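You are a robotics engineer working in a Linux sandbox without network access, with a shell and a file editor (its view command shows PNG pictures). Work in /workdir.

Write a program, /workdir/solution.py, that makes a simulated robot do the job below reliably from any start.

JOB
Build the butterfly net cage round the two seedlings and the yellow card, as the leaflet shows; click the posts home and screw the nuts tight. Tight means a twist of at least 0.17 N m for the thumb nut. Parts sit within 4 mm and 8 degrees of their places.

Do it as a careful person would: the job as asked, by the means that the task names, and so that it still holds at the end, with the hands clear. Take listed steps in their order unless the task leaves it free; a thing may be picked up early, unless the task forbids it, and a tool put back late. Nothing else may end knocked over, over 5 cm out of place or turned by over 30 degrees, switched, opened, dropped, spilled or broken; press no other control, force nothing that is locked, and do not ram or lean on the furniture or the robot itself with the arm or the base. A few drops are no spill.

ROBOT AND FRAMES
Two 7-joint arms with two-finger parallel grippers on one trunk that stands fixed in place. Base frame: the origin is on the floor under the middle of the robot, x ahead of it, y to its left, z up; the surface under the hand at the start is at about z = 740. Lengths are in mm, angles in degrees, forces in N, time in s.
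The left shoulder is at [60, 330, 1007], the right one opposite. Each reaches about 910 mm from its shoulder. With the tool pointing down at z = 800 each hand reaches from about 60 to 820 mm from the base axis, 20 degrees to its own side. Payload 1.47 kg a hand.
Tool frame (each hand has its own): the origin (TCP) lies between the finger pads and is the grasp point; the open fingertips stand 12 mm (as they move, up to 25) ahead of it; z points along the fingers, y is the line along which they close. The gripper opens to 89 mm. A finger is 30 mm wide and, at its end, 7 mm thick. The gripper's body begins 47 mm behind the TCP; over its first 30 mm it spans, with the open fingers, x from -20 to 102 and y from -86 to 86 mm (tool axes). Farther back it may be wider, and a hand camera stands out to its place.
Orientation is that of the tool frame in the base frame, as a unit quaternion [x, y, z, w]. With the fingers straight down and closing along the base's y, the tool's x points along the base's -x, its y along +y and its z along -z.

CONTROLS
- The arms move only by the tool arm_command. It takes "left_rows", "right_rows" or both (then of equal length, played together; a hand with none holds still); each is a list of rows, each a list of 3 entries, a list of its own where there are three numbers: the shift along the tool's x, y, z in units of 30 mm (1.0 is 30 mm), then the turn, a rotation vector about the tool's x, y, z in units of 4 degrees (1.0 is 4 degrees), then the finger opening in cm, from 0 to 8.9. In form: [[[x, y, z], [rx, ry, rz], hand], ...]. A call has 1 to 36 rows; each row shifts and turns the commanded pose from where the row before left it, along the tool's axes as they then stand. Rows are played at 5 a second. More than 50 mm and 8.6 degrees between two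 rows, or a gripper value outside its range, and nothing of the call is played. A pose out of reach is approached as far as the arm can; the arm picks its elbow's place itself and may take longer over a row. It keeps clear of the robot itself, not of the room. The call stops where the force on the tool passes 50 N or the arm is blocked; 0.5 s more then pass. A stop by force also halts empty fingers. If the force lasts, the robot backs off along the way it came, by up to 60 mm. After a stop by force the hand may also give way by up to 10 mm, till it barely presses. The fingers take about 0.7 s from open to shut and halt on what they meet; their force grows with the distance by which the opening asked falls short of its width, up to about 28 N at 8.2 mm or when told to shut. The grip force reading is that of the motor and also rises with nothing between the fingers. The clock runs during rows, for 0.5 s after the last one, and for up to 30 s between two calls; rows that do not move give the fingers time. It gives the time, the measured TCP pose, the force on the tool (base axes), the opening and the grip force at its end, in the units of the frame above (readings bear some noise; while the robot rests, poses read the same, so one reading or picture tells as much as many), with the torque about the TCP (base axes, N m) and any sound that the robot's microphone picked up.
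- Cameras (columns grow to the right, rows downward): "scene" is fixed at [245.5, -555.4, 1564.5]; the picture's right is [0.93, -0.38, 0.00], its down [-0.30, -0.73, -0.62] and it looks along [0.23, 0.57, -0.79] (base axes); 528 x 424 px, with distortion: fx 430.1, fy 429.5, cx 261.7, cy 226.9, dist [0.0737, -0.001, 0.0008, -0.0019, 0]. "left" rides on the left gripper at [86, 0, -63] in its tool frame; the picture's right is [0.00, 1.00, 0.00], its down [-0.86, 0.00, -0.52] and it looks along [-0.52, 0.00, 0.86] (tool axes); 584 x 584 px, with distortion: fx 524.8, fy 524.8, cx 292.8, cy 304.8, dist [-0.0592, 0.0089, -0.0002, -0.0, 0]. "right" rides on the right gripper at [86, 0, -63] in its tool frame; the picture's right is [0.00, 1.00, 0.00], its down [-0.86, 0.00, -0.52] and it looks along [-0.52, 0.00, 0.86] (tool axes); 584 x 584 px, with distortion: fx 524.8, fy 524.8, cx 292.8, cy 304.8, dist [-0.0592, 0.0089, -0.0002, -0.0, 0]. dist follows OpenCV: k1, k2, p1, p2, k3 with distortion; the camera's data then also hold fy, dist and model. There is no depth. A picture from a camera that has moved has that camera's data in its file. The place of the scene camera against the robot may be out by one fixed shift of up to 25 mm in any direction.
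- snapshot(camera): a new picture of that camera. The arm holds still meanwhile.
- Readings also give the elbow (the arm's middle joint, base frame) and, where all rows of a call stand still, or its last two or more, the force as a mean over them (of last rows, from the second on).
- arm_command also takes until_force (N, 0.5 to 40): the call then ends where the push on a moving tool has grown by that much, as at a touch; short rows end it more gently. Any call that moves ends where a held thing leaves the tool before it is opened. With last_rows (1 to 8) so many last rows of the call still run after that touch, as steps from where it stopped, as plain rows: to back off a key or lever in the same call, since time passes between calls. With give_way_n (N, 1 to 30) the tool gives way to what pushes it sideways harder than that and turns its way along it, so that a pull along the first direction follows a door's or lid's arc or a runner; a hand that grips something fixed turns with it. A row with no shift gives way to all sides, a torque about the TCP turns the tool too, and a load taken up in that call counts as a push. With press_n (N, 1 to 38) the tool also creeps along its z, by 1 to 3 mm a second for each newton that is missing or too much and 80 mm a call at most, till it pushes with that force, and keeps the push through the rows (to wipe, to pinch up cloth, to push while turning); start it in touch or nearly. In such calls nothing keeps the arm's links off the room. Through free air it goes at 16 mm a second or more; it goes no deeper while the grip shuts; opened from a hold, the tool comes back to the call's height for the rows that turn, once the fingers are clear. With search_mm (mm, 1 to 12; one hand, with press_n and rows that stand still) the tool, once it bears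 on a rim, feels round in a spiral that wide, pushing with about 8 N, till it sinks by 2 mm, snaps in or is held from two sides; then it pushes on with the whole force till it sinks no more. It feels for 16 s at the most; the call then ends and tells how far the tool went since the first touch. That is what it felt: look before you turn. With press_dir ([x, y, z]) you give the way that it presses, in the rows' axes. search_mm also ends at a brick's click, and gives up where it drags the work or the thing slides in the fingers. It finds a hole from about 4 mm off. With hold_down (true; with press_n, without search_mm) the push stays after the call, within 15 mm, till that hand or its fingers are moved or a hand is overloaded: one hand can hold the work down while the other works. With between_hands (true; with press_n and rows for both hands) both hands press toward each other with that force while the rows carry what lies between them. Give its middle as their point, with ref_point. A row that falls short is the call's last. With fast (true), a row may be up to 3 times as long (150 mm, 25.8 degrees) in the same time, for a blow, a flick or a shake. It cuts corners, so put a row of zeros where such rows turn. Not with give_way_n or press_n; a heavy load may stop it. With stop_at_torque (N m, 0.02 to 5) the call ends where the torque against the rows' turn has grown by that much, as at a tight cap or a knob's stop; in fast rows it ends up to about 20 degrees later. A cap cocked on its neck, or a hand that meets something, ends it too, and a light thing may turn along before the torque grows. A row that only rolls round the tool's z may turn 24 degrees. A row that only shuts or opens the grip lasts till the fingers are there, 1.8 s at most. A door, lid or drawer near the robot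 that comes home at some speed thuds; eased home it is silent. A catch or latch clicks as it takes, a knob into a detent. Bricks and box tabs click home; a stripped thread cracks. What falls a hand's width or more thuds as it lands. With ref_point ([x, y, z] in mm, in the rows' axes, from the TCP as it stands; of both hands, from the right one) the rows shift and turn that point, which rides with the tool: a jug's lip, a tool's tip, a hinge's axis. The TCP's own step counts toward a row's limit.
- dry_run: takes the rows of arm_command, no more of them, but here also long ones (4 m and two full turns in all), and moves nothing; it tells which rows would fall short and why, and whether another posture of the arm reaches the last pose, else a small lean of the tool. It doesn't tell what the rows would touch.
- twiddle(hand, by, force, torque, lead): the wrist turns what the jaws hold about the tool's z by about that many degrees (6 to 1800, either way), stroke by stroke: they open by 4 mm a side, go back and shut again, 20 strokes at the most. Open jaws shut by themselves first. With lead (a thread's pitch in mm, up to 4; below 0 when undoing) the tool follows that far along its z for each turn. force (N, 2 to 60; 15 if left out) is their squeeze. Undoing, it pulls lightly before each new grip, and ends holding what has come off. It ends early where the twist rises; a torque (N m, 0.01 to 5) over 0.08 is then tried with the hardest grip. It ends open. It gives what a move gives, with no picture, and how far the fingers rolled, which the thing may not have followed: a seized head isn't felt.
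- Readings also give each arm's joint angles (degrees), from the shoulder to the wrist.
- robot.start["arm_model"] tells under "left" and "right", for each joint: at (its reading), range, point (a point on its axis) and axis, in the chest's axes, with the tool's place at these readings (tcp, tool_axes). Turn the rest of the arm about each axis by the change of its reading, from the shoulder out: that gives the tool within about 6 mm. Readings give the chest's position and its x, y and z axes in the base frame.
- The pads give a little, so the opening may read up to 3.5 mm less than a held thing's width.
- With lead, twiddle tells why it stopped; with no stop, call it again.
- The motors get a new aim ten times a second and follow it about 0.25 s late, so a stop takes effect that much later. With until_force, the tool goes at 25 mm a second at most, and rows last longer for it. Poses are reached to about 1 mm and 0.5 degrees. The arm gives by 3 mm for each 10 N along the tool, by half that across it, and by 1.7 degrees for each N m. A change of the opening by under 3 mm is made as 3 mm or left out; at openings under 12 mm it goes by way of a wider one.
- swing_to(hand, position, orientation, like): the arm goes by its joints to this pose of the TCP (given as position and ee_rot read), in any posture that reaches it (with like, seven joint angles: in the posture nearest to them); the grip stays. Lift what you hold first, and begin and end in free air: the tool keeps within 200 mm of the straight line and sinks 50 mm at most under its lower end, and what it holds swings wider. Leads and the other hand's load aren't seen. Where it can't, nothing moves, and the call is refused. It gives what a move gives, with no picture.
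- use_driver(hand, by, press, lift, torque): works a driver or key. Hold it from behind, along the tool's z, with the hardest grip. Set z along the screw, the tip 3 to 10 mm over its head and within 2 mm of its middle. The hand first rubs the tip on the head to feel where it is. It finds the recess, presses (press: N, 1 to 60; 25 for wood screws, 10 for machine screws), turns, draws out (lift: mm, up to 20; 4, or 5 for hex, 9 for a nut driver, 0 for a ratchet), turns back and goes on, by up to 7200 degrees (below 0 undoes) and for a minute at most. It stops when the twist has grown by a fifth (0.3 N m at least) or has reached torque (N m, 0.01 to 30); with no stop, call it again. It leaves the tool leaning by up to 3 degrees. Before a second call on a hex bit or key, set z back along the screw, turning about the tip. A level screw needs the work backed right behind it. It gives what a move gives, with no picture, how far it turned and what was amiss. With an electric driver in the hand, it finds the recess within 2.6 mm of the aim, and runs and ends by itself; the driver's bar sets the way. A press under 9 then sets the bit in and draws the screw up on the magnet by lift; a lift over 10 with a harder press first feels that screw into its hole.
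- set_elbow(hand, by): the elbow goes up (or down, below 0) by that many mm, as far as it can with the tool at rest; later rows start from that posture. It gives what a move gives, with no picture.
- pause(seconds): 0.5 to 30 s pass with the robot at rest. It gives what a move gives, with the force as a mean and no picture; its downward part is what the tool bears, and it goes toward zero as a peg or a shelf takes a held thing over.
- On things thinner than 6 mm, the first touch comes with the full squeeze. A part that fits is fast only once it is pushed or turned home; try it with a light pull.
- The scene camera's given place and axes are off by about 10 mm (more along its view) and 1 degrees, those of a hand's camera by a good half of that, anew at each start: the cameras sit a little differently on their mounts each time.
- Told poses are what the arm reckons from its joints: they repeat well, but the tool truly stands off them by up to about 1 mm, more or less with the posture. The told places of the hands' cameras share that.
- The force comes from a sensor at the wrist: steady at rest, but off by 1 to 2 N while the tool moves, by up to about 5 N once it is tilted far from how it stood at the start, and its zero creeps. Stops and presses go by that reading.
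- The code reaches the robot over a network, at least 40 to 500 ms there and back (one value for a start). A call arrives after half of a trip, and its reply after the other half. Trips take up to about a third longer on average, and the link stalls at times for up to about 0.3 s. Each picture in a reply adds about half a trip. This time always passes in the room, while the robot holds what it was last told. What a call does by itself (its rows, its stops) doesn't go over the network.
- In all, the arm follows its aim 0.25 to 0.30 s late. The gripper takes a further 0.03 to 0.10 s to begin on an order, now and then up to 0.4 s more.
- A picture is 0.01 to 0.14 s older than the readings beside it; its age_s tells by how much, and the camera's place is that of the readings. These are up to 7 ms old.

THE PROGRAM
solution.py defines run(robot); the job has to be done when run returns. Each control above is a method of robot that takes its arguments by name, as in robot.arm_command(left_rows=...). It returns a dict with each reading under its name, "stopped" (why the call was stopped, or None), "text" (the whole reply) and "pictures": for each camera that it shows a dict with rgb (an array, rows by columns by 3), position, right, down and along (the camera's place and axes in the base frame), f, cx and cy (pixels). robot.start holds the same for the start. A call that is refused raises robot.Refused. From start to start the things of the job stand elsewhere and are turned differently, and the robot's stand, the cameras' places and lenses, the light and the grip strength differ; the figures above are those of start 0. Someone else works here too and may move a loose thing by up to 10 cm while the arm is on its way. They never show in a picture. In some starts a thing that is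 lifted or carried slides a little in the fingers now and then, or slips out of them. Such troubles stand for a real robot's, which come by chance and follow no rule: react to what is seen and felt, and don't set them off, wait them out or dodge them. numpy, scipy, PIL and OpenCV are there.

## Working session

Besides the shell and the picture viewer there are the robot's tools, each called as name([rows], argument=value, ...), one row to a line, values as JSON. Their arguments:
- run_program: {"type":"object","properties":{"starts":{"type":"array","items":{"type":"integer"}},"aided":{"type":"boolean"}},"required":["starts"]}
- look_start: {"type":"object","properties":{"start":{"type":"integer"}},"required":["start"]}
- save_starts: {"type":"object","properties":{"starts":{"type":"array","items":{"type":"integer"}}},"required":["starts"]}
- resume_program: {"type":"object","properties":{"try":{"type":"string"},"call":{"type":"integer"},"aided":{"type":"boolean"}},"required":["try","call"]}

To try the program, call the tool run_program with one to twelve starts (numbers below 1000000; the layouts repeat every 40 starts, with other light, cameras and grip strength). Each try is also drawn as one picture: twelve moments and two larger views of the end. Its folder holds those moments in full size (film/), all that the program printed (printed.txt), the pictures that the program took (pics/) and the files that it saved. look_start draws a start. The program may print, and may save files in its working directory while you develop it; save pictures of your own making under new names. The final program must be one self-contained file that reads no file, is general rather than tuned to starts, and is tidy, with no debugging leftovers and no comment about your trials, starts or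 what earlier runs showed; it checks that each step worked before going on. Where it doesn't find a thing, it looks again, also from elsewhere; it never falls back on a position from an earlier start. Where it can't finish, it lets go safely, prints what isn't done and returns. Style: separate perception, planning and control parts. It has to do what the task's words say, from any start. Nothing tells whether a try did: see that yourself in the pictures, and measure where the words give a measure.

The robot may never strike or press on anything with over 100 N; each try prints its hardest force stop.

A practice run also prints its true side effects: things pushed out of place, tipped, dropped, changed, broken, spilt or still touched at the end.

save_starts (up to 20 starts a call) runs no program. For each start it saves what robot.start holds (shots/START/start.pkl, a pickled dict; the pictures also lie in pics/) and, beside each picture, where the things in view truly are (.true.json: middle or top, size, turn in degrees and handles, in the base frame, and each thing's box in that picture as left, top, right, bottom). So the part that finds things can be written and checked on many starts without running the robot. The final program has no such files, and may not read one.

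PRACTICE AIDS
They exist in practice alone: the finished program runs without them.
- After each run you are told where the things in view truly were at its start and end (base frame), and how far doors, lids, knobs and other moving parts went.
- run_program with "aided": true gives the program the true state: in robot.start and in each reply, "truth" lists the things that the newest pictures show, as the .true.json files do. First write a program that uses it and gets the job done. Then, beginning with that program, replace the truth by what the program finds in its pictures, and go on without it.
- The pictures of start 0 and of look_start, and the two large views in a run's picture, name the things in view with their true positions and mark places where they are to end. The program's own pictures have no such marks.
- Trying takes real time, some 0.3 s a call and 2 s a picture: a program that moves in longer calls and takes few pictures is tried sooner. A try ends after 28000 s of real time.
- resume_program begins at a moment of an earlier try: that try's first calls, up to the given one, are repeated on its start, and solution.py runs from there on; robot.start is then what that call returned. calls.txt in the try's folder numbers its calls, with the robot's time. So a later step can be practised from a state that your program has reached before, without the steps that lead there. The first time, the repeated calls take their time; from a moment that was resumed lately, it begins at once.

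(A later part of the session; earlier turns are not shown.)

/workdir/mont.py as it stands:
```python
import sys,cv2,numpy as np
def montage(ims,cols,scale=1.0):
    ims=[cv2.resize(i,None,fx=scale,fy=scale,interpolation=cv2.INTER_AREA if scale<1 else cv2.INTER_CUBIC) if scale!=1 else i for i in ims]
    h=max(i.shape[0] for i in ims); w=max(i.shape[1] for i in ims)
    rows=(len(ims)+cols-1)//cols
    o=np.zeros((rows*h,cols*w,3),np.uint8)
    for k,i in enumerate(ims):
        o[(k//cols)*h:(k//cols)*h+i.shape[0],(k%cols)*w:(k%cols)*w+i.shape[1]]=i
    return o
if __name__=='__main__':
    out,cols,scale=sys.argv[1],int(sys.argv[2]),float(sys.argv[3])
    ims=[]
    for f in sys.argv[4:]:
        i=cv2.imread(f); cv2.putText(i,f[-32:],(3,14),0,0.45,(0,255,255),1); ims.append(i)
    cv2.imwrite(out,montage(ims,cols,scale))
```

```bash
cd /workdir; R=runs/006_start0; grep -v -e '->' $R/printed.txt | cut -c1-110 | head -32; grep -e 'left ->' $R/printed.txt | cut -c1-140;  python3 mont.py v/m.png 4 0.8 $R/g_side*.png $R/g_front{0,25,50,89}.png $R/g_own{0,25,50,89}.png
```

```text
start [ 396.4 -238.5 1062.5] [0.   0.   0.11] [0.0, 0.0, 0.0] 88.8 0.0 None 0.0
y+30 [ 396.7 -209.  1062.7] [-0.11  0.    0.  ] [-0.2, 0.0, -0.4] 88.8 0.1 None 0.9
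zero [ 396.5 -208.7 1062.4] [0.   0.   0.11] [-0.3, 0.0, -0.3] 88.8 0.1 None 2.0
y+30 [ 396.  -178.8 1062.8] [-0.11  0.    0.  ] [0.1, 0.1, 0.1] 88.8 0.0 None 2.8
zero [ 395.8 -178.8 1062.6] [0.   0.   0.11] [0.3, -0.2, 0.3] 88.8 0.1 None 3.9
y+30 [ 396.8 -148.5 1063.2] [-0.11  0.    0.  ] [0.4, -0.4, 0.5] 88.8 0.1 None 4.8
zero [ 396.4 -148.6 1062.9] [0. 0. 0.] [0.2, -0.2, 0.5] 88.8 0.1 None 5.9
y+.3 [ 396.5 -148.6 1062.9] [0. 0. 0.] [0.3, -0.2, 0.4] 88.8 0.1 None 6.8
y+.3 [ 397.  -148.  1062.9] [0.   0.   0.11] [0.5, -0.1, -0.1] 88.8 0.1 None 7.7
y+.3 [ 397. -148. 1063.] [0.   0.   0.11] [0.3, -0.6, 0.0] 88.8 0.0 None 8.6
y+.3 [ 397. -148. 1063.] [0.   0.   0.11] [0.1, -0.3, 0.0] 88.8 0.0 None 9.5
y-.3 [ 397. -148. 1063.] [0.   0.   0.11] [0.2, -0.3, 0.0] 88.8 0.0 None 10.3
y-.3 [ 397. -148. 1063.] [0.   0.   0.11] [0.4, -0.4, 0.0] 88.8 0.0 None 11.2
y-.3 [ 397. -148. 1063.] [0.   0.   0.11] [0.2, -0.2, 0.1] 88.8 0.1 None 12.1
y-.3 [ 396.2 -148.9 1062.9] [0.   0.   0.11] [0.2, -0.1, 0.2] 88.8 0.1 None 13.0
y-30 [ 396.6 -178.8 1062.8] [0.   0.   0.11] [0.2, 0.3, 0.0] 88.8 0.0 None 14.0
y-30 [ 396.3 -208.4 1062.8] [0.11 0.   0.11] [-0.3, -0.1, -0.1] 88.8 0.1 None 14.9
y-30 [ 396.3 -238.1 1062.5] [ 0.11 -0.11  0.11] [-0.1, 0.0, 0.2] 88.8 0.0 None 15.8
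pause [ 396.4 -238.6 1062.6] [0.   0.   0.11] [-0.1, -0.1, 0.2] 88.8 0.0 None 17.5
touch0 [380.4 -69.6 774.5] [ 0.   -0.11  0.  ] [-0.3, 0.5, 0.1] 0.0 22.6 stopped in row 10 (right hand): the f
touch12 [379.6 -70.  775.5] [-0.11 -0.11  0.  ] [-0.2, 0.0, 0.4] 12.0 0.0 stopped in row 10 (right hand): the 
touch25 [379.6 -70.2 775.2] [0.11 0.34 0.  ] [-0.2, -0.3, 0.8] 24.8 0.1 stopped in row 9 (right hand): the for
touch40 [380.2 -69.9 774.3] [-0.11 -0.11  0.  ] [-0.1, -0.5, 0.6] 40.0 0.1 stopped in row 10 (right hand): the
touch55 [380.2 -69.7 772.2] [-0.11 -0.11  0.11] [-0.2, -0.2, 0.7] 54.8 0.0 stopped in row 11 (right hand): the
touch70 [379.3 -69.6 768.9] [ 0.   -0.11  0.11] [-0.2, -0.2, 1.0] 70.0 0.1 stopped in row 13 (right hand): the
touch89 [380.4 -70.  762.5] [ 0.   -0.11 -0.34] [0.0, 0.2, 0.1] 88.8 0.1 stopped in row 16 (right hand): the f
t: 93.4
left_position: [430.4, 250.0, 1059.7]
left_ee_rot: [0.706, 0.708, 0.001, -0.001]
left_force: [0.0, -0.1, 0.2]
left_moment: [0.02, 0.0, -0.01]
left_grip_width: 88.8
left -> [ 430  170 1060] at [430.1, 169.5, 1060.4] F [0.2, -0.1, 0.3] w 88.8 0.0 stop None [] t 20.6 2.1
left -> [ 430  170 1060] at [429.3, 170.0, 1060.5] F [0.1, 0.0, 0.0] w 88.8 0.1 stop None [] t 22.5 0.6
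left -> [ 430  170 1060] at [431.0, 169.9, 1060.2] F [-0.1, -0.3, 0.1] w 88.8 0.0 stop None [] t 25.6 2.2
left -> [ 430  200 1060] at [429.7, 200.7, 1059.7] F [0.2, -0.4, -0.2] w 88.8 0.0 stop None [] t 29.8 1.9
left -> [ 430  200 1060] at [429.9, 200.2, 1060.1] F [-0.1, -0.1, 0.1] w 88.8 0.0 stop None [] t 32.9 2.1
left -> [ 430  200 1060] at [430.0, 200.4, 1059.6] F [0.1, -0.1, 0.1] w 88.8 0.0 stop None [] t 35.9 1.9
left -> [ 430  150 1020] at [430.0, 149.0, 1020.9] F [-0.2, -0.6, 0.5] w 88.8 0.0 stop None [] t 38.0 1.6
left -> [ 430  250 1060] at [430.4, 250.5, 1060.2] F [-0.1, -0.6, 0.1] w 88.8 0.1 stop None [] t 55.1 1.6
```

View /workdir/v/m.png

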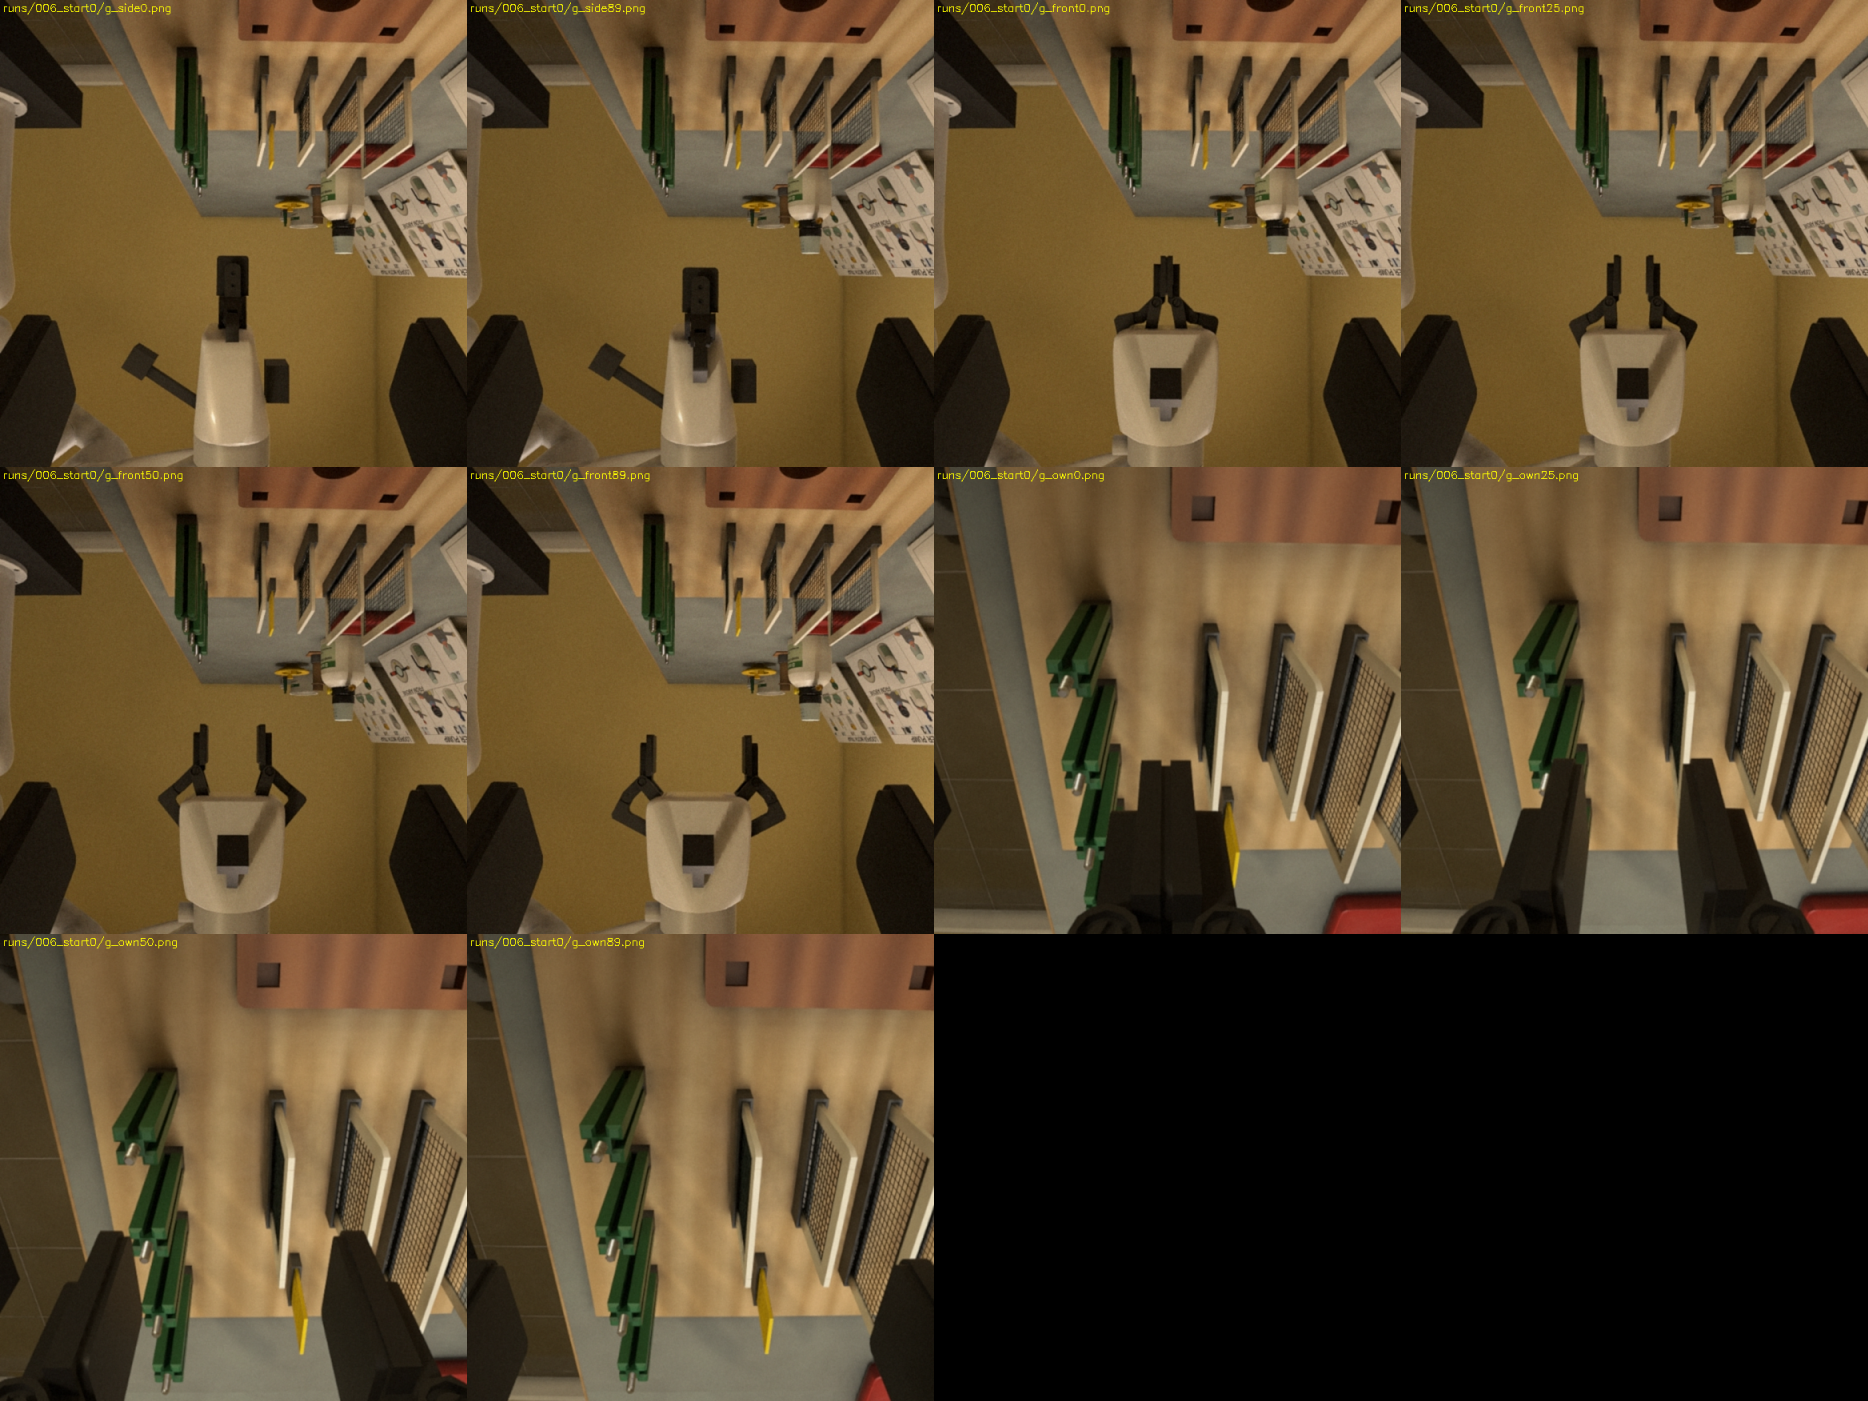

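```bash
cd /workdir; ls runs/005_start0/pics | tr '\n' ' '; cat > dev.py <<'E'
import json,cv2,numpy as np,glob,pickle
from mont import montage
def load(path):
    d=json.load(open(path.replace('.png','.json')))
    for k in ('position','right','down','along','dist'): d[k]=np.array(d[k],float)
    d['rgb']=cv2.imread(path)[:,:,::-1].copy(); return d
def proj(pic,P):
    R=np.array([pic['right'],pic['down'],pic['along']])
    q=(np.asarray(P,float)-pic['position'])@R.T
    x,y=q[...,0]/q[...,2],q[...,1]/q[...,2]; k1,k2,p1,p2,k3=pic['dist']; r=x*x+y*y
    s=1+k1*r+k2*r*r+k3*r**3
    return np.stack([pic['cx']+pic['f']*(x*s+2*p1*x*y+p2*(r+2*x*x)),pic['cy']+pic['fy']*(y*s+p1*(r+2*y*y)+2*p2*x*y)],-1)
def ortho(pic,o,u,v,w,h,res,grid=10,gain=1.0):
    a=(np.arange(int(w*res))-w*res/2)/res; b=(np.arange(int(h*res))-h*res/2)/res
    P=np.array(o,float)+a[None,:,None]*np.array(u,float)+b[:,None,None]*np.array(v,float)
    uv=proj(pic,P).astype(np.float32)
    im=cv2.remap(pic['rgb'][:,:,::-1].copy(),uv[...,0],uv[...,1],cv2.INTER_CUBIC)
    im=np.clip(255*(im/255.)**(1/gain),0,255).astype(np.uint8)
    if grid:
        for t in np.arange(-(w//2//grid)*grid,w/2,grid):
            x=int(round((t+w/2)*res)); cv2.line(im,(x,0),(x,10),(255,255,0),1); cv2.putText(im,'%g'%t,(x-8,22),0,.35,(255,255,0))
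        for t in np.arange(-(h//2//grid)*grid,h/2,grid):
            y=int(round((t+h/2)*res)); cv2.line(im,(0,y),(10,y),(255,255,0),1); cv2.putText(im,'%g'%t,(12,y+3),0,.35,(255,255,0))
    return im
E
python3 - <<'E'
from dev import *
fs=sorted(glob.glob('runs/005_start0/pics/*.png'))[3:]
n='base_top sock_top base_obl post_top post_side panel_top panel_obl panel_side roof_top seed_top seed_side nut_top nut_obl nut_side roof_side'.split()
P={a:load(f) for a,f in zip(n,fs)}
ims=[ortho(P['post_top'],[379,-255,868],[0,1,0],[1,0,0],40,40,15,2,1.5),
ortho(P['post_side'],[379,-255,866],[0,1,0],[0,0,-1],60,60,10,5,1.5),
ortho(P['panel_obl'],[464,-295,835],[0,1,0],[0,0,-1],60,60,10,5,1.5),
ortho(P['nut_top'],[394,392,765],[0,1,0],[1,0,0],40,40,15,2,2),
ortho(P['nut_top'],[348,418,755],[0,1,0],[1,0,0],40,40,15,2,2),
ortho(P['seed_side'],[439,170,794],[0,1,0],[0,0,-1],120,120,5,10,1.5),
]
cv2.imwrite('v/m.png',montage(ims,3))
E
```

```text
000_left.json 000_left.png 000_right.json 000_right.png 000_scene.json 000_scene.png 003_right.json 003_right.png 006_right.json 006_right.png 008_right.json 008_right.png 012_right.json 012_right.png 015_right.json 015_right.png 019_right.json 019_right.png 021_right.json 021_right.png 025_right.json 025_right.png 029_left.json 029_left.png 031_left.json 031_left.png 035_left.json 035_left.png 038_left.json 038_left.png 041_left.json 041_left.png 044_left.json 044_left.png 047_left.json 047_left.png 
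```

View /workdir/v/m.png

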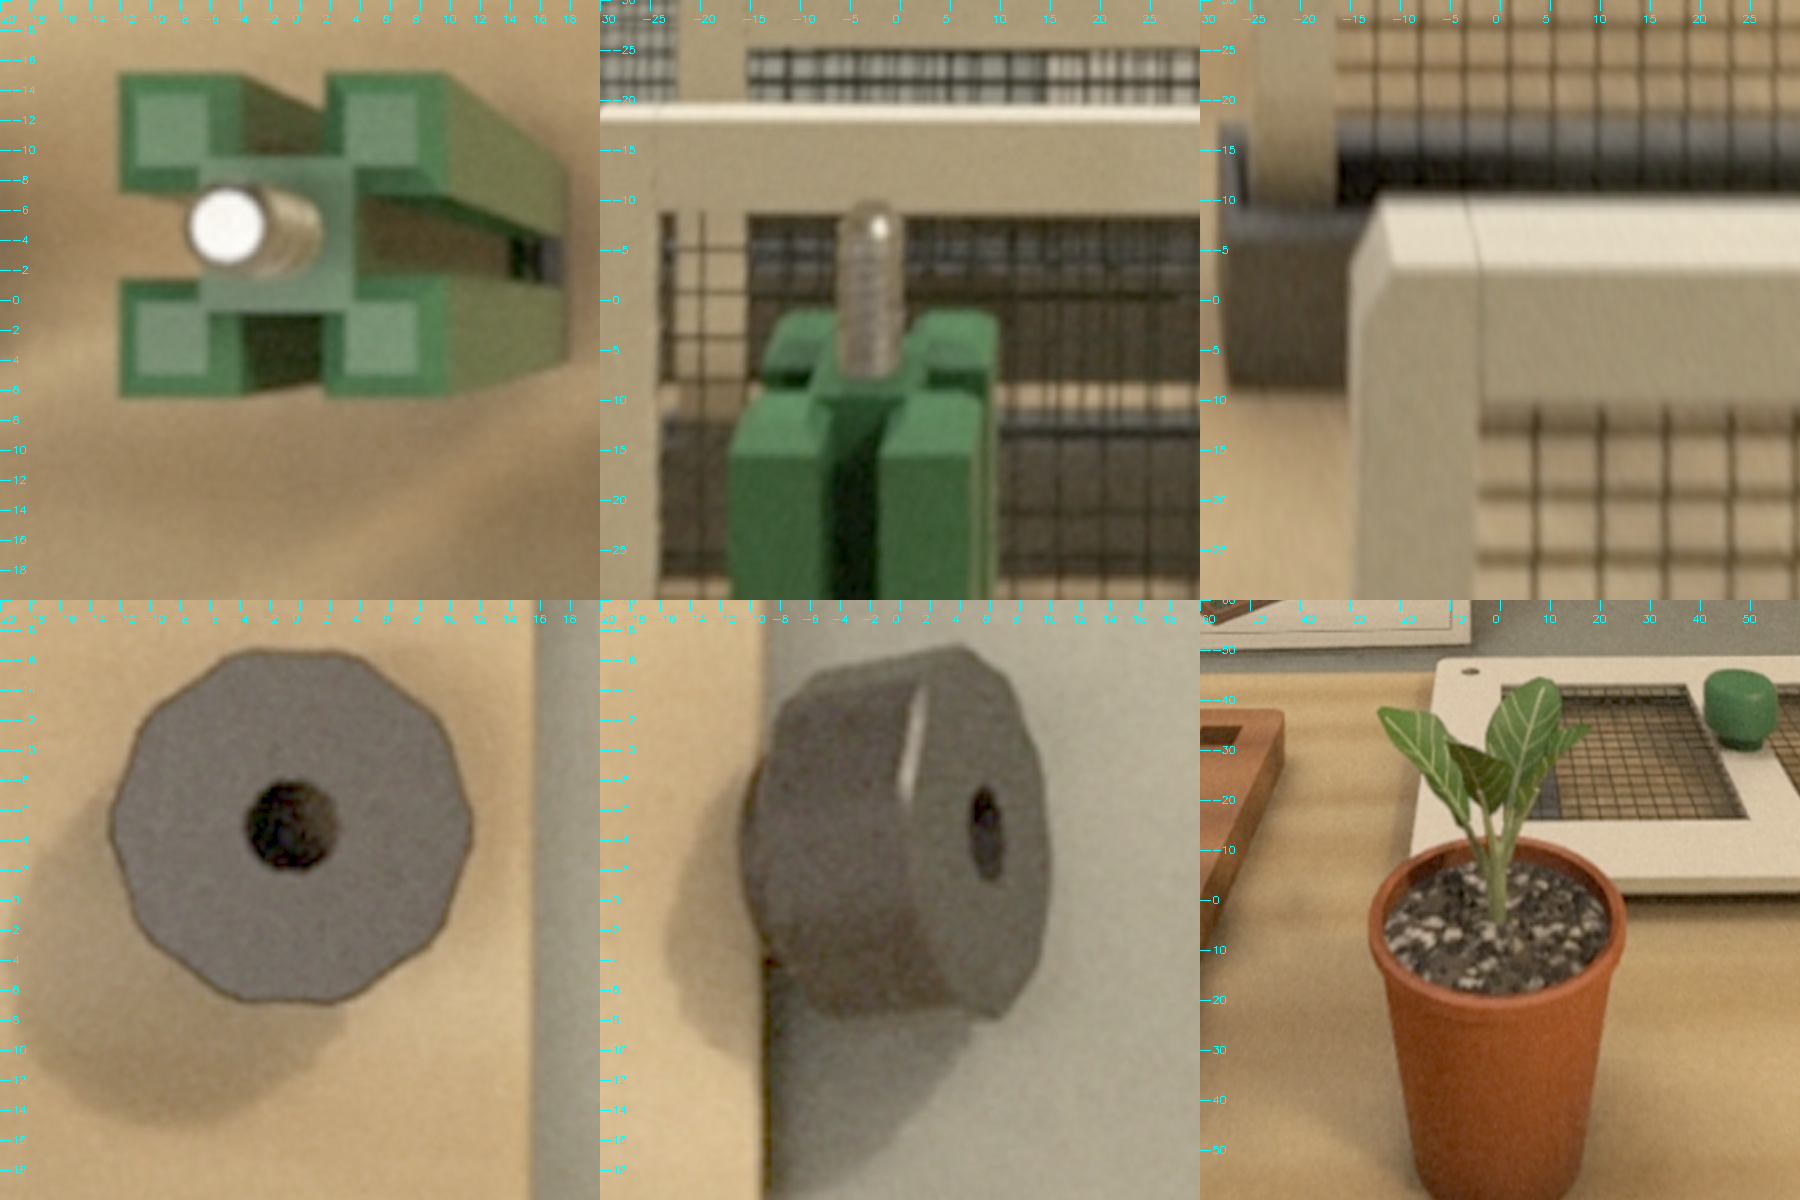

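```bash
cd /workdir; cat > lib1.py <<'E'
import numpy as np, cv2, time
from scipy.spatial.transform import Rotation as Rot
DOWN=np.array([[-1.,0,0],[0,1,0],[0,0,-1]])
def rv(v): return Rot.from_rotvec(np.radians(np.asarray(v,float))).as_matrix()
def Rz(a): return rv([0,0,a])
def Ry(a): return rv([0,a,0])
def Rx(a): return rv([a,0,0])
def vec(R): return np.degrees(Rot.from_matrix(R).as_rotvec())
def att(yaw,lean=0): return Rz(yaw)@Ry(-lean)@DOWN
CAM=np.array([86.,0,-63]); ALONG=np.array([-0.5155,0,0.8569])
def split(R):
    z=R[:,2]; ax=np.cross([0,0,-1.],z); s=np.linalg.norm(ax)
    sw=ax/s*np.degrees(np.arctan2(s,-z[2])) if s>1e-9 else np.zeros(3)
    M=rv(-sw)@R@DOWN.T
    return np.degrees(np.arctan2(M[1,0],M[0,0])),sw
class H:
    def __init__(s,rig,name):
        s.rig=rig; s.name=name; s.side=1 if name=='left' else -1
        s.sync(); s.g=rig.last[name+'_grip_width']
    def meas(s): return np.array(s.rig.last[s.name+'_position'],float),Rot.from_quat(s.rig.last[s.name+'_ee_rot']).as_matrix()
    def sync(s): s.p,s.R=s.meas()
    def wind(s,p,R):
        yaw,sw=split(R); az=np.degrees(np.arctan2(p[1]-330*s.side,p[0]-60))
        return az+s.side*((s.side*(yaw-az)+25)%360-25),sw
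    def rows(s,p,R,step,ang):
        y0,s0=s.wind(s.p,s.R); y1,s1=s.wind(p,R)
        if np.linalg.norm(vec(s.R.T@R))<20: y1=y0+(y1-y0+180)%360-180
        n=int(max(1,np.ceil(np.linalg.norm(p-s.p)/step),np.ceil(np.hypot(y1-y0,np.linalg.norm(s1-s0))/ang)))
        out=[];p0=s.p.copy()
        for i in range(1,n+1):
            t=i/n; q=p0+(p-p0)*t; Q=rv(s0+(s1-s0)*t)@Rz(y0+(y1-y0)*t)@DOWN
            out.append([list(s.R.T@(q-s.p)/30),list(vec(s.R.T@Q)/4),s.g/10]); s.p,s.R=q,Q
        return out
    def show(s,tag):
        L=s.rig.last;h=s.name;p,R=s.meas()
        extra=[l for l in L['text'].split('\n') if not l.startswith(('left_','right_','t:','chest','left joints','right joints','truth'))]
        print(tag,h[0],p,'F',L[h+'_force'],'M',L[h+'_moment'],'w',L[h+'_grip_width'],L[h+'_grip_force'],'t',L['t'],' | '.join(extra)[:330])
    def go(s,p=None,R=None,g=None,step=45,ang=7.5,hold=0,tag=None,**kw):
        if g is not None: s.g=g
        rows=s.rows(np.array(p,float) if p is not None else s.p,s.R if R is None else R,step,ang)+[[[0,0,0],[0,0,0],s.g/10]]*hold
        for i in range(0,len(rows),36):
            L=s.rig.last=s.rig.r.arm_command(**{s.name+'_rows':rows[i:i+36]},**kw)
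            if L['stopped'] or 'out of reach' in L['text'] or kw.get('press_n'):
                s.sync(); tag=tag or 'STOP'; break
        if tag: s.show(tag)
        return L
    def by(s,d,**kw): return s.go(s.p+np.array(d,float),**kw)
    def snap(s,name=None):
        r=s.rig.r.snapshot(camera=s.name); s.rig.last=r; pic=r['pictures'][s.name]
        if name: cv2.imwrite(name+'.png',pic['rgb'][:,:,::-1])
        return pic
    def look(s,target,dist,R,name=None):
        s.go(np.array(target)-R@ALONG*dist-R@CAM,R,hold=1); return s.snap(name)
class Rig:
    def __init__(s,robot):
        s.r=robot; s.last=robot.start; s.L=H(s,'left'); s.R=H(s,'right')
    def truth(s,name):
        t=s.last['truth']; t=t['things'] if isinstance(t,dict) else t
        print('   truth',name,[(x['centre'],x['yaw'],x['tilt']) for x in t if name in x['name']])
E
cat lib1.py > solution.py; cat >> solution.py <<'E'
def run(robot):
    g=Rig(robot); L,R=g.L,g.R
    bx,by=514,-20
    L.go([400,330,1060],att(90))
    R.go([489,-385,1000],att(-90),g=30)
    R.go([489,-385,870]); R.go([489,-385,830],step=15,hold=2,tag='at card'); R.snap('card0')
    R.go(g=0,tag='shut')
    R.by([0,0,30],step=8,tag='lift'); R.snap('card1')
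    R.by([0,0,130]); R.go([bx,by,990],att(0)); R.go([bx,by,856],hold=2,tag='hover'); R.snap('card2'); g.truth('card')
    R.by([0,0,-30],step=1,until_force=4,tag='down'); R.snap('card3'); g.truth('card')
    R.go(g=25,tag='open'); R.by([0,0,60]); R.snap('card4'); g.truth('card');g.truth('base')
    R.by([0,0,100]); R.go([400,-330,1060],att(-45))
    for (x,y),ty,yaw in (((439,170),47,270),((370,54),-47,90)):
        L.go([x,y,950],att(yaw),g=75); L.go([x,y,796],step=25,hold=1,tag='at pot'); L.snap('pot0_%d'%yaw)
        for w in (56,52,49,46):
            L.go(g=w,hold=2,tag='w%d'%w)
        L.by([0,0,120],step=20,tag='lift'); L.go([bx,by+ty,916]); L.go([bx,by+ty,822],step=25,hold=1); L.snap('pot1_%d'%yaw); g.truth('seed')
        L.by([0,0,-30],step=1.5,until_force=3,tag='down'); L.go(g=70); L.by([0,0,130]); L.snap('pot2_%d'%yaw); g.truth('seed');g.truth('base')
    L.go([400,330,1060],att(90))
    R.go([379,-190,1000],att(-90),g=45); R.go([379,-190,900]); R.go([379,-190,858],step=15,hold=2,tag='at post'); R.snap('post0')
    R.go(g=0,tag='shut'); R.by([0,0,30],step=8,tag='lift'); R.snap('post1'); R.by([0,0,120])
    R.go([bx+60,by-95,1008]); R.go([bx+60,by-95,882],hold=2,tag='hover'); R.snap('post2'); g.truth('post')
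    R.by([0,0,-30],step=1,until_force=4,tag='down'); R.snap('post3'); g.truth('post')
    for f in (8,14,20,26,32,38):
        R.go(hold=5,press_n=f,tag='press%d'%f)
    R.snap('post4'); g.truth('post'); g.truth('base')
    R.by([0,0,3],step=0.3,until_force=6,tag='pull')
    R.go(g=40,tag='open'); R.by([0,0,100]); R.snap('post5');g.truth('post')
E
```

```text
(no output)
```

run_program(starts=[0], aided=true)

```text
start 0: the program ran to its end; ended at 120 s after 74 calls; force stops 0; side effects: none; picture: runs/007_start0/film.png
truly, at the start (base frame, mm): yellow pest card middle [489.0, -385.0, 789.0], turned -90.0 degrees; cauliflower seedling middle [439.0, 170.0, 794.0], turned -90.0 degrees; cauliflower seedling middle [370.0, 54.0, 794.0], turned 178.0 degrees; long net panel middle [629.0, -290.0, 799.0], turned -90.0 degrees; long net panel middle [574.0, -290.0, 799.0], turned -90.0 degrees; short net panel middle [519.0, -255.0, 799.0], turned -90.0 degrees; short net panel middle [464.0, -255.0, 799.0], turned -90.0 degrees; net roof middle [579.0, 255.0, 771.0], turned -90.0 degrees; corner post middle [379.0, -190.0, 814.0], turned -90.0 degrees; corner post middle [379.0, -255.0, 814.0], turned -90.0 degrees; corner post middle [379.0, -320.0, 814.0], turned -90.0 degrees; corner post middle [379.0, -385.0, 814.0], turned -90.0 degrees; thumb nut middle [348.0, 418.0, 751.0], turned -13.0 degrees; thumb nut middle [394.0, 392.0, 757.0], turned -23.0 degrees; thumb nut middle [342.0, 187.0, 757.0], turned 1.0 degrees; cage base middle [514.0, -20.0, 759.0], turned -90.0 degrees
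truly, at the end (base frame, mm): yellow pest card middle [515.0, -17.0, 794.0], turned 0.0 degrees; cauliflower seedling middle [515.0, 27.0, 799.0], turned -89.0 degrees; cauliflower seedling middle [516.0, -67.0, 799.0], turned 178.0 degrees; long net panel middle [629.0, -290.0, 799.0], turned -90.0 degrees; long net panel middle [574.0, -290.0, 799.0], turned -90.0 degrees; short net panel middle [519.0, -255.0, 799.0], turned -90.0 degrees; short net panel middle [464.0, -255.0, 799.0], turned -90.0 degrees; net roof middle [579.0, 255.0, 771.0], turned -90.0 degrees; corner post middle [576.0, -115.0, 820.0], turned -90.0 degrees; corner post middle [379.0, -255.0, 814.0], turned -90.0 degrees; corner post middle [379.0, -320.0, 814.0], turned -90.0 degrees; corner post middle [379.0, -385.0, 814.0], turned -90.0 degrees; cage base middle [516.0, -20.0, 759.0], turned -90.0 degrees; cage board middle [494.0, -20.0, 756.0], turned -90.0 degrees; leaflet middle [800.0, -55.0, 873.0], turned -92.0 degrees
n the tool changed by as much as was asked; the commanded pose now lies on the row's line, as far along as the tool got
   truth seed [([514.0, 27.0, 799.0], -90.0, 0), ([513.0, -67.0, 799.0], 178.0, 0)]
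   truth base [([514.0, -20.0, 759.0], -90.0, 0)]
at post r [ 379.3 -190.2  857.8] F [-0.4, 0.3, 0.1] M [-0.04, -0.05, 0.01] w 44.8 0.0 t 91.1 
shut r [ 379.4 -190.2  858. ] F [0.1, 0.3, 0.2] M [-0.03, -0.01, 0.01] w 22.0 28.2 t 92.7 
lift r [ 379.1 -190.4  888.1] F [-0.1, 0.5, -0.5] M [-0.07, 0.0, 0.0] w 22.0 28.0 t 94.1 
hover r [ 573.6 -114.5  882.5] F [-0.3, 0.3, -0.2] M [-0.05, -0.03, 0.0] w 22.0 28.3 t 99.2 
   truth post [([574.0, -114.0, 838.0], -90.0, 0), ([379.0, -255.0, 814.0], -90.0, 0), ([379.0, -320.0, 814.0], -90.0, 0), ([379.0, -385.0, 814.0], -90.0, 0)]
down r [ 574.3 -114.5  864.9] F [-0.1, 0.2, 0.6] M [-0.03, -0.01, 0.01] w 22.0 27.7 t 104.4 stopped in row 22 (right hand): the force on the tool changed by as much as was asked; the commanded pose now lies on the row's line, as far along as the tool got
   truth post [([574.0, -114.0, 821.0], -90.0, 0), ([379.0, -255.0, 814.0], -90.0, 0), ([379.0, -320.0, 814.0], -90.0, 0), ([379.0, -385.0, 814.0], -90.0, 0)]
press8 r [ 574.8 -114.5  864.8] F [-2.1, -0.5, 8.4] M [-0.18, 0.18, 0.02] w 22.0 28.0 t 106.5 
press14 r [ 574.8 -114.6  864.7] F [-3.0, -1.2, 12.9] M [-0.09, 0.28, 0.02] w 22.0 27.9 t 108.4 
press20 r [ 575.5 -114.6  864.5] F [-5.1, -1.8, 19.6] M [-0.19, 0.43, 0.01] w 22.0 28.3 t 110.3 
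press26 r [ 575.4 -114.6  863.5] F [-7.8, -3.8, 25.1] M [-0.18, 0.45, 0.12] w 22.0 27.1 t 112.2 heard: snap
press32 r [ 576.2 -114.4  861.9] F [-10.1, -4.6, 30.1] M [-0.08, 0.52, 0.07] w 22.0 28.0 t 114.1 
press38 r [ 576.3 -113.   845.7] F [-8.8, -1.4, 27.1] M [-0.17, 0.4, 0.16] w 22.0 27.2 t 116.0 
   truth post [([577.0, -114.0, 820.0], -90.0, 0), ([379.0, -255.0, 814.0], -90.0, 0), ([379.0, -320.0, 814.0], -90.0, 0), ([379.0, -385.0, 814.0], -90.0, 0)]
   truth base [([516.0, -20.0, 759.0], -90.0, 0)]
pull r [ 576.1 -113.3  845.8] F [-0.8, -0.8, 1.4] M [-0.08, 0.05, -0.04] w 22.0 28.0 t 117.3 stopped in row 2 (right hand): the force on the tool changed by as much as was asked; the commanded pose now lies on the row's line, as far along as the tool got
open r [ 576.1 -113.2  845.7] F [-0.1, -0.1, 0.2] M [0.02, -0.01, 0.0] w 40.0 0.1 t 118.4 
   truth post [([576.0, -115.0, 820.0], -90.0, 0), ([379.0, -255.0, 814.0], -90.0, 0), ([379.0, -320.0, 814.0], -90.0, 0), ([379.0, -385.0, 814.0], -90.0, 0)]
```

```bash
cd /workdir; R=runs/007_start0; head -42 $R/printed.txt | cut -c1-170;  python3 mont.py v/m.png 5 0.66 $R/card{0,1,2,3,4}.png $R/pot{0,1,2}_270.png $R/pot{0,1}_90.png $R/post{0,1,2,3,4}.png
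```

```text
at card r [ 488.6 -385.3  830.4] F [-0.2, -0.2, 0.2] M [0.03, -0.03, -0.01] w 30.0 0.1 t 9.6 
shut r [ 488.7 -385.3  830.5] F [-0.1, 0.0, 0.1] M [0.0, -0.05, 0.0] w 2.8 25.0 t 11.2 
lift r [ 488.9 -385.6  860.9] F [0.4, 0.4, -0.4] M [-0.06, 0.07, 0.0] w 2.8 24.5 t 12.6 
hover r [513.8 -20.8 856.3] F [0.1, 0.5, 0.0] M [-0.07, 0.02, 0.0] w 2.8 25.0 t 18.9 
   truth card [([513.0, -21.0, 815.0], 0.0, 0)]
down r [514.2 -20.1 835.4] F [-0.1, 0.2, -0.1] M [-0.01, -0.02, 0.0] w 2.8 24.5 t 24.6 stopped in row 24 (right hand): the force on the tool changed by as much as was ask
   truth card [([514.0, -20.0, 794.0], 0.0, 0)]
open r [514.2 -20.1 835.4] F [-0.2, 0.3, -0.2] M [-0.04, -0.02, 0.0] w 24.8 0.1 t 25.9 
   truth card [([514.0, -18.0, 794.0], 0.0, 3)]
   truth base [([514.0, -20.0, 759.0], -90.0, 0)]
at pot l [438.6 168.1 796.7] F [0.1, 0.1, 0.1] M [-0.01, 0.02, -0.01] w 74.8 0.0 t 38.8 
w56 l [438.6 168.2 796.9] F [0.1, 0.0, -0.3] M [-0.01, 0.01, -0.01] w 56.0 0.1 t 40.5 
w52 l [438.6 168.2 796.9] F [-0.1, 0.1, 0.0] M [-0.01, -0.01, 0.0] w 52.0 0.1 t 42.0 
w49 l [438.6 168.1 797. ] F [0.2, 0.0, -0.1] M [-0.01, 0.02, -0.01] w 49.6 0.5 t 43.2 
w46 l [438.6 168.1 797.1] F [-0.1, -0.1, 0.4] M [0.03, 0.02, 0.0] w 49.2 15.4 t 44.7 
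lift l [438.3 168.6 916.6] F [-0.1, -0.2, -0.7] M [0.03, -0.01, -0.01] w 49.2 16.2 t 46.6 
   truth seed [([513.0, 27.0, 820.0], -90.0, 0), ([370.0, 54.0, 794.0], 178.0, 0)]
down l [513.4  25.4 801.9] F [0.2, -0.2, -0.2] M [0.02, -0.02, 0.0] w 49.2 15.8 t 54.0 stopped in row 16 (left hand): the force on the tool changed by as much as was aske
   truth seed [([514.0, 27.0, 799.0], -90.0, 0), ([370.0, 54.0, 794.0], 178.0, 0)]
   truth base [([514.0, -20.0, 759.0], -90.0, 0)]
at pot l [369.9  54.  796.7] F [-0.1, -0.3, 0.0] M [0.04, -0.02, 0.0] w 74.8 0.0 t 64.5 
w56 l [369.9  54.1 796.9] F [0.0, -0.1, 0.0] M [0.02, -0.01, 0.0] w 56.0 0.0 t 66.2 
w52 l [369.9  54.  796.9] F [0.2, -0.3, 0.1] M [0.05, 0.03, 0.0] w 52.0 0.0 t 67.5 
w49 l [369.9  54.  797. ] F [0.0, -0.4, 0.2] M [0.05, -0.01, -0.01] w 49.2 1.0 t 68.8 
w46 l [369.9  54.  797.1] F [0.1, -0.2, 0.5] M [0.06, -0.02, 0.0] w 50.0 17.2 t 70.3 
lift l [369.5  54.5 916.8] F [-0.1, -0.3, -0.5] M [0.04, -0.03, -0.01] w 50.0 17.0 t 72.2 
   truth seed [([514.0, -67.0, 819.0], 178.0, 0)]
down l [513.9 -66.8 802. ] F [0.1, -0.4, 0.2] M [0.03, -0.02, 0.0] w 50.0 16.9 t 79.8 stopped in row 17 (left hand): the force on the tool changed by as much as was asked
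   truth seed [([514.0, 27.0, 799.0], -90.0, 0), ([513.0, -67.0, 799.0], 178.0, 0)]
   truth base [([514.0, -20.0, 759.0], -90.0, 0)]
at post r [ 379.3 -190.2  857.8] F [-0.4, 0.3, 0.1] M [-0.04, -0.05, 0.01] w 44.8 0.0 t 91.1 
shut r [ 379.4 -190.2  858. ] F [0.1, 0.3, 0.2] M [-0.03, -0.01, 0.01] w 22.0 28.2 t 92.7 
lift r [ 379.1 -190.4  888.1] F [-0.1, 0.5, -0.5] M [-0.07, 0.0, 0.0] w 22.0 28.0 t 94.1 
hover r [ 573.6 -114.5  882.5] F [-0.3, 0.3, -0.2] M [-0.05, -0.03, 0.0] w 22.0 28.3 t 99.2 
   truth post [([574.0, -114.0, 838.0], -90.0, 0), ([379.0, -255.0, 814.0], -90.0, 0), ([379.0, -320.0, 814.0], -90.0, 0), ([379.0, -385.0, 814.0], -90.0, 0)]
down r [ 574.3 -114.5  864.9] F [-0.1, 0.2, 0.6] M [-0.03, -0.01, 0.01] w 22.0 27.7 t 104.4 stopped in row 22 (right hand): the force on the tool changed by as much as wa
   truth post [([574.0, -114.0, 821.0], -90.0, 0), ([379.0, -255.0, 814.0], -90.0, 0), ([379.0, -320.0, 814.0], -90.0, 0), ([379.0, -385.0, 814.0], -90.0, 0)]
press8 r [ 574.8 -114.5  864.8] F [-2.1, -0.5, 8.4] M [-0.18, 0.18, 0.02] w 22.0 28.0 t 106.5 
press14 r [ 574.8 -114.6  864.7] F [-3.0, -1.2, 12.9] M [-0.09, 0.28, 0.02] w 22.0 27.9 t 108.4 
press20 r [ 575.5 -114.6  864.5] F [-5.1, -1.8, 19.6] M [-0.19, 0.43, 0.01] w 22.0 28.3 t 110.3 
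press26 r [ 575.4 -114.6  863.5] F [-7.8, -3.8, 25.1] M [-0.18, 0.45, 0.12] w 22.0 27.1 t 112.2 heard: snap
press32 r [ 576.2 -114.4  861.9] F [-10.1, -4.6, 30.1] M [-0.08, 0.52, 0.07] w 22.0 28.0 t 114.1 
```

View /workdir/v/m.png

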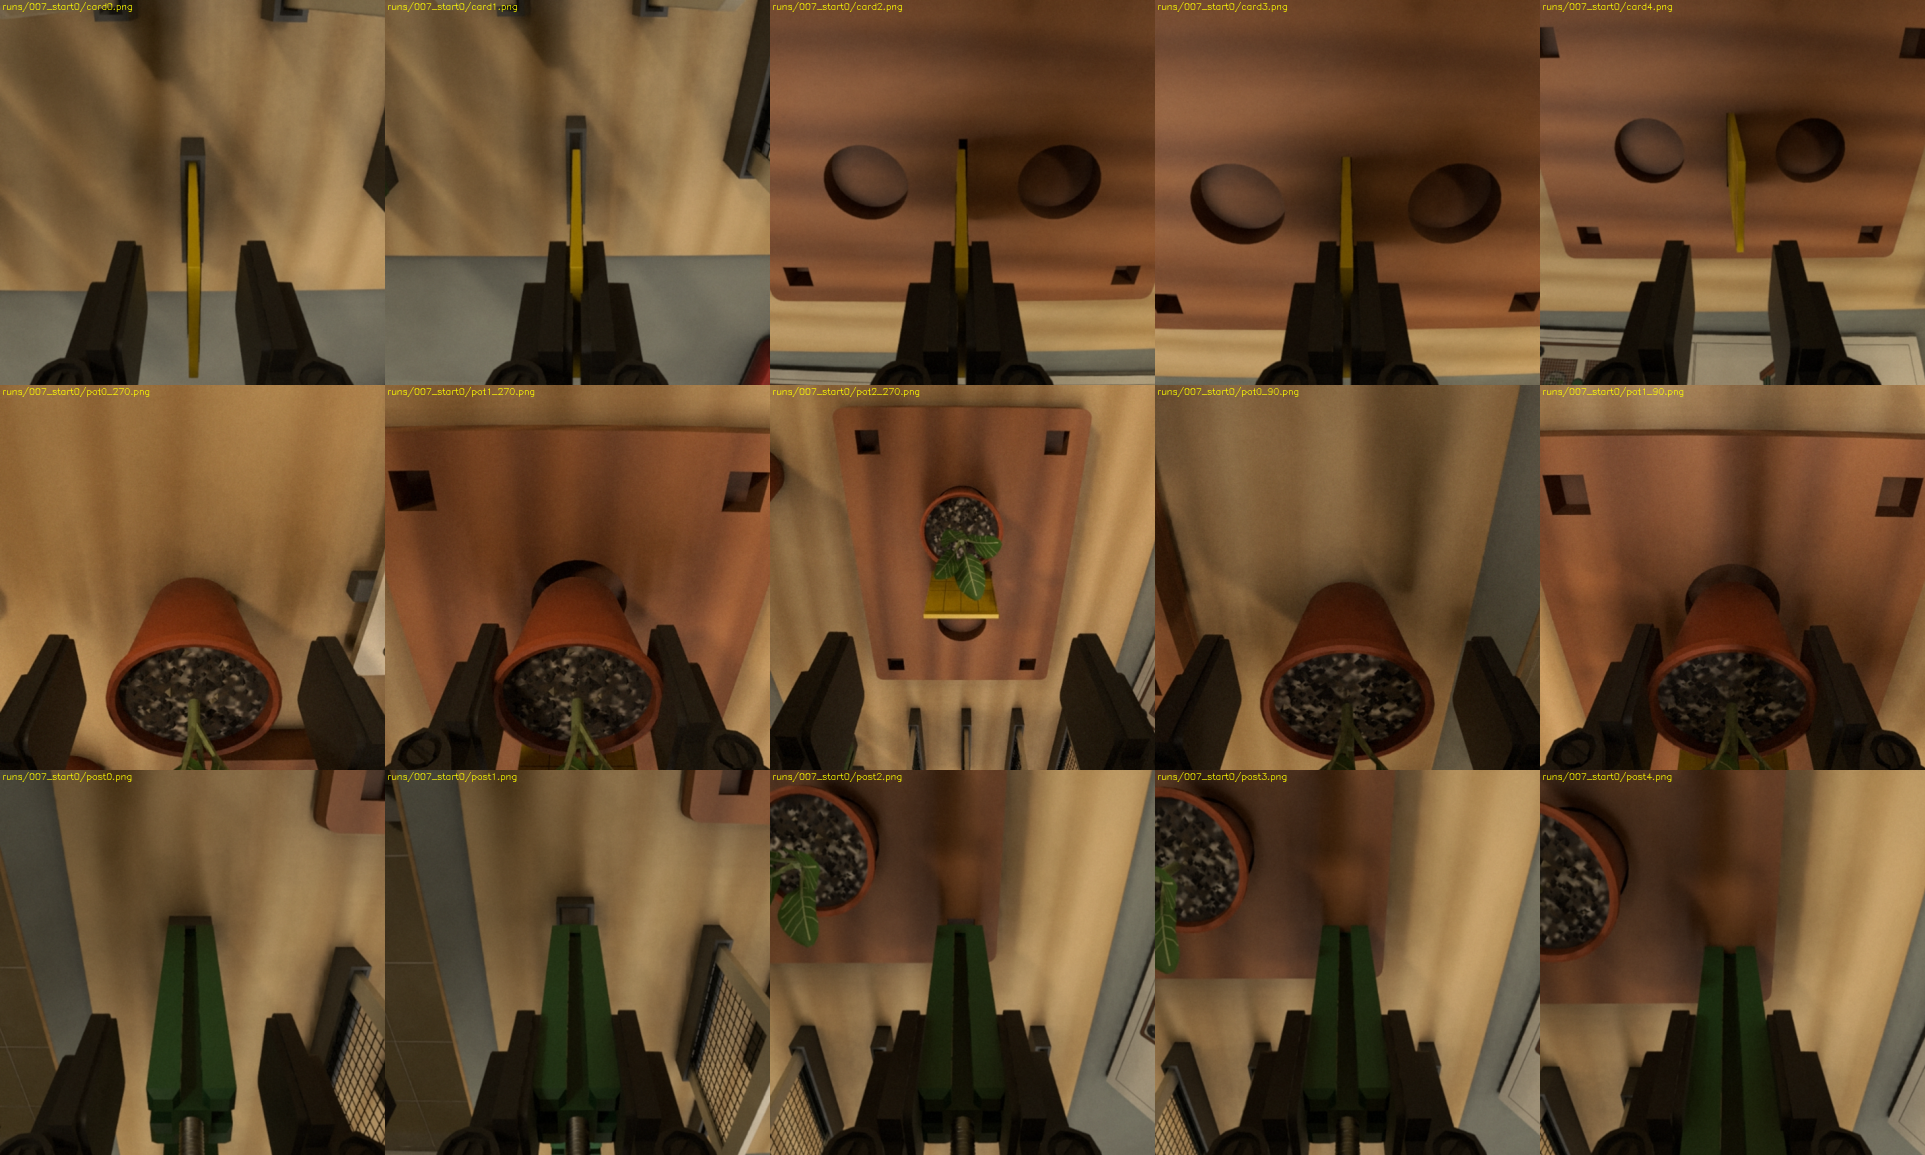

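```bash
cd /workdir; tail -3 runs/007_start0/calls.txt; cat lib1.py > solution.py; cat >> solution.py <<'E'
def run(robot):
    g=Rig(robot); L,R=g.L,g.R
    bx,by=516,-20
    def fetch(y,sx,sy,dx=0,dy=0):
        R.by([0,0,60]); R.go([379,y,1000],att(-90),g=45); R.go([379,y,900]); R.go([379,y,858],step=15,hold=2)
        R.go(g=0); R.by([0,0,30],step=8); R.by([0,0,130])
        R.go([bx+60*sx,by+95*sy,1018]); R.go([bx+60*sx+dx,by+95*sy+dy,882],hold=2,tag='hover')
    fetch(-255,1,1)
    R.by([0,0,-30],step=1,until_force=4,tag='down')
    R.go(hold=12,press_n=27,give_way_n=1.5,tag='press gw')
    R.go(g=40,tag='open'); R.by([0,0,60]); R.snap('a');g.truth('post'); g.truth('base')
    fetch(-320,-1,1,1.5,1.5)
    R.by([0,0,-30],step=1,until_force=4,tag='down')
    R.go(hold=2,press_n=10,search_mm=4,tag='search')
    R.go(g=40,tag='open'); R.by([0,0,50]); R.snap('b');g.truth('post'); g.truth('base')
    R.go(g=11); R.by([0,0,-35],step=1.5,until_force=3,tag='touch'); R.snap('c')
    R.by([0,0,-14],step=0.7,until_force=36,tag='push')
    R.by([0,0,50]); R.snap('d');g.truth('post'); g.truth('base')
    fetch(-385,-1,-1,-1.0,0)
    R.by([0,0,-30],step=1,until_force=4,tag='down')
    R.go(hold=2,press_n=26,search_mm=4,tag='search')
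    R.go(g=40,tag='open'); R.by([0,0,90]); R.snap('e');g.truth('post'); g.truth('base')
E
```

```text
72 118.4 s arm_command
73 119.7 s arm_command
74 119.9 s snapshot
```

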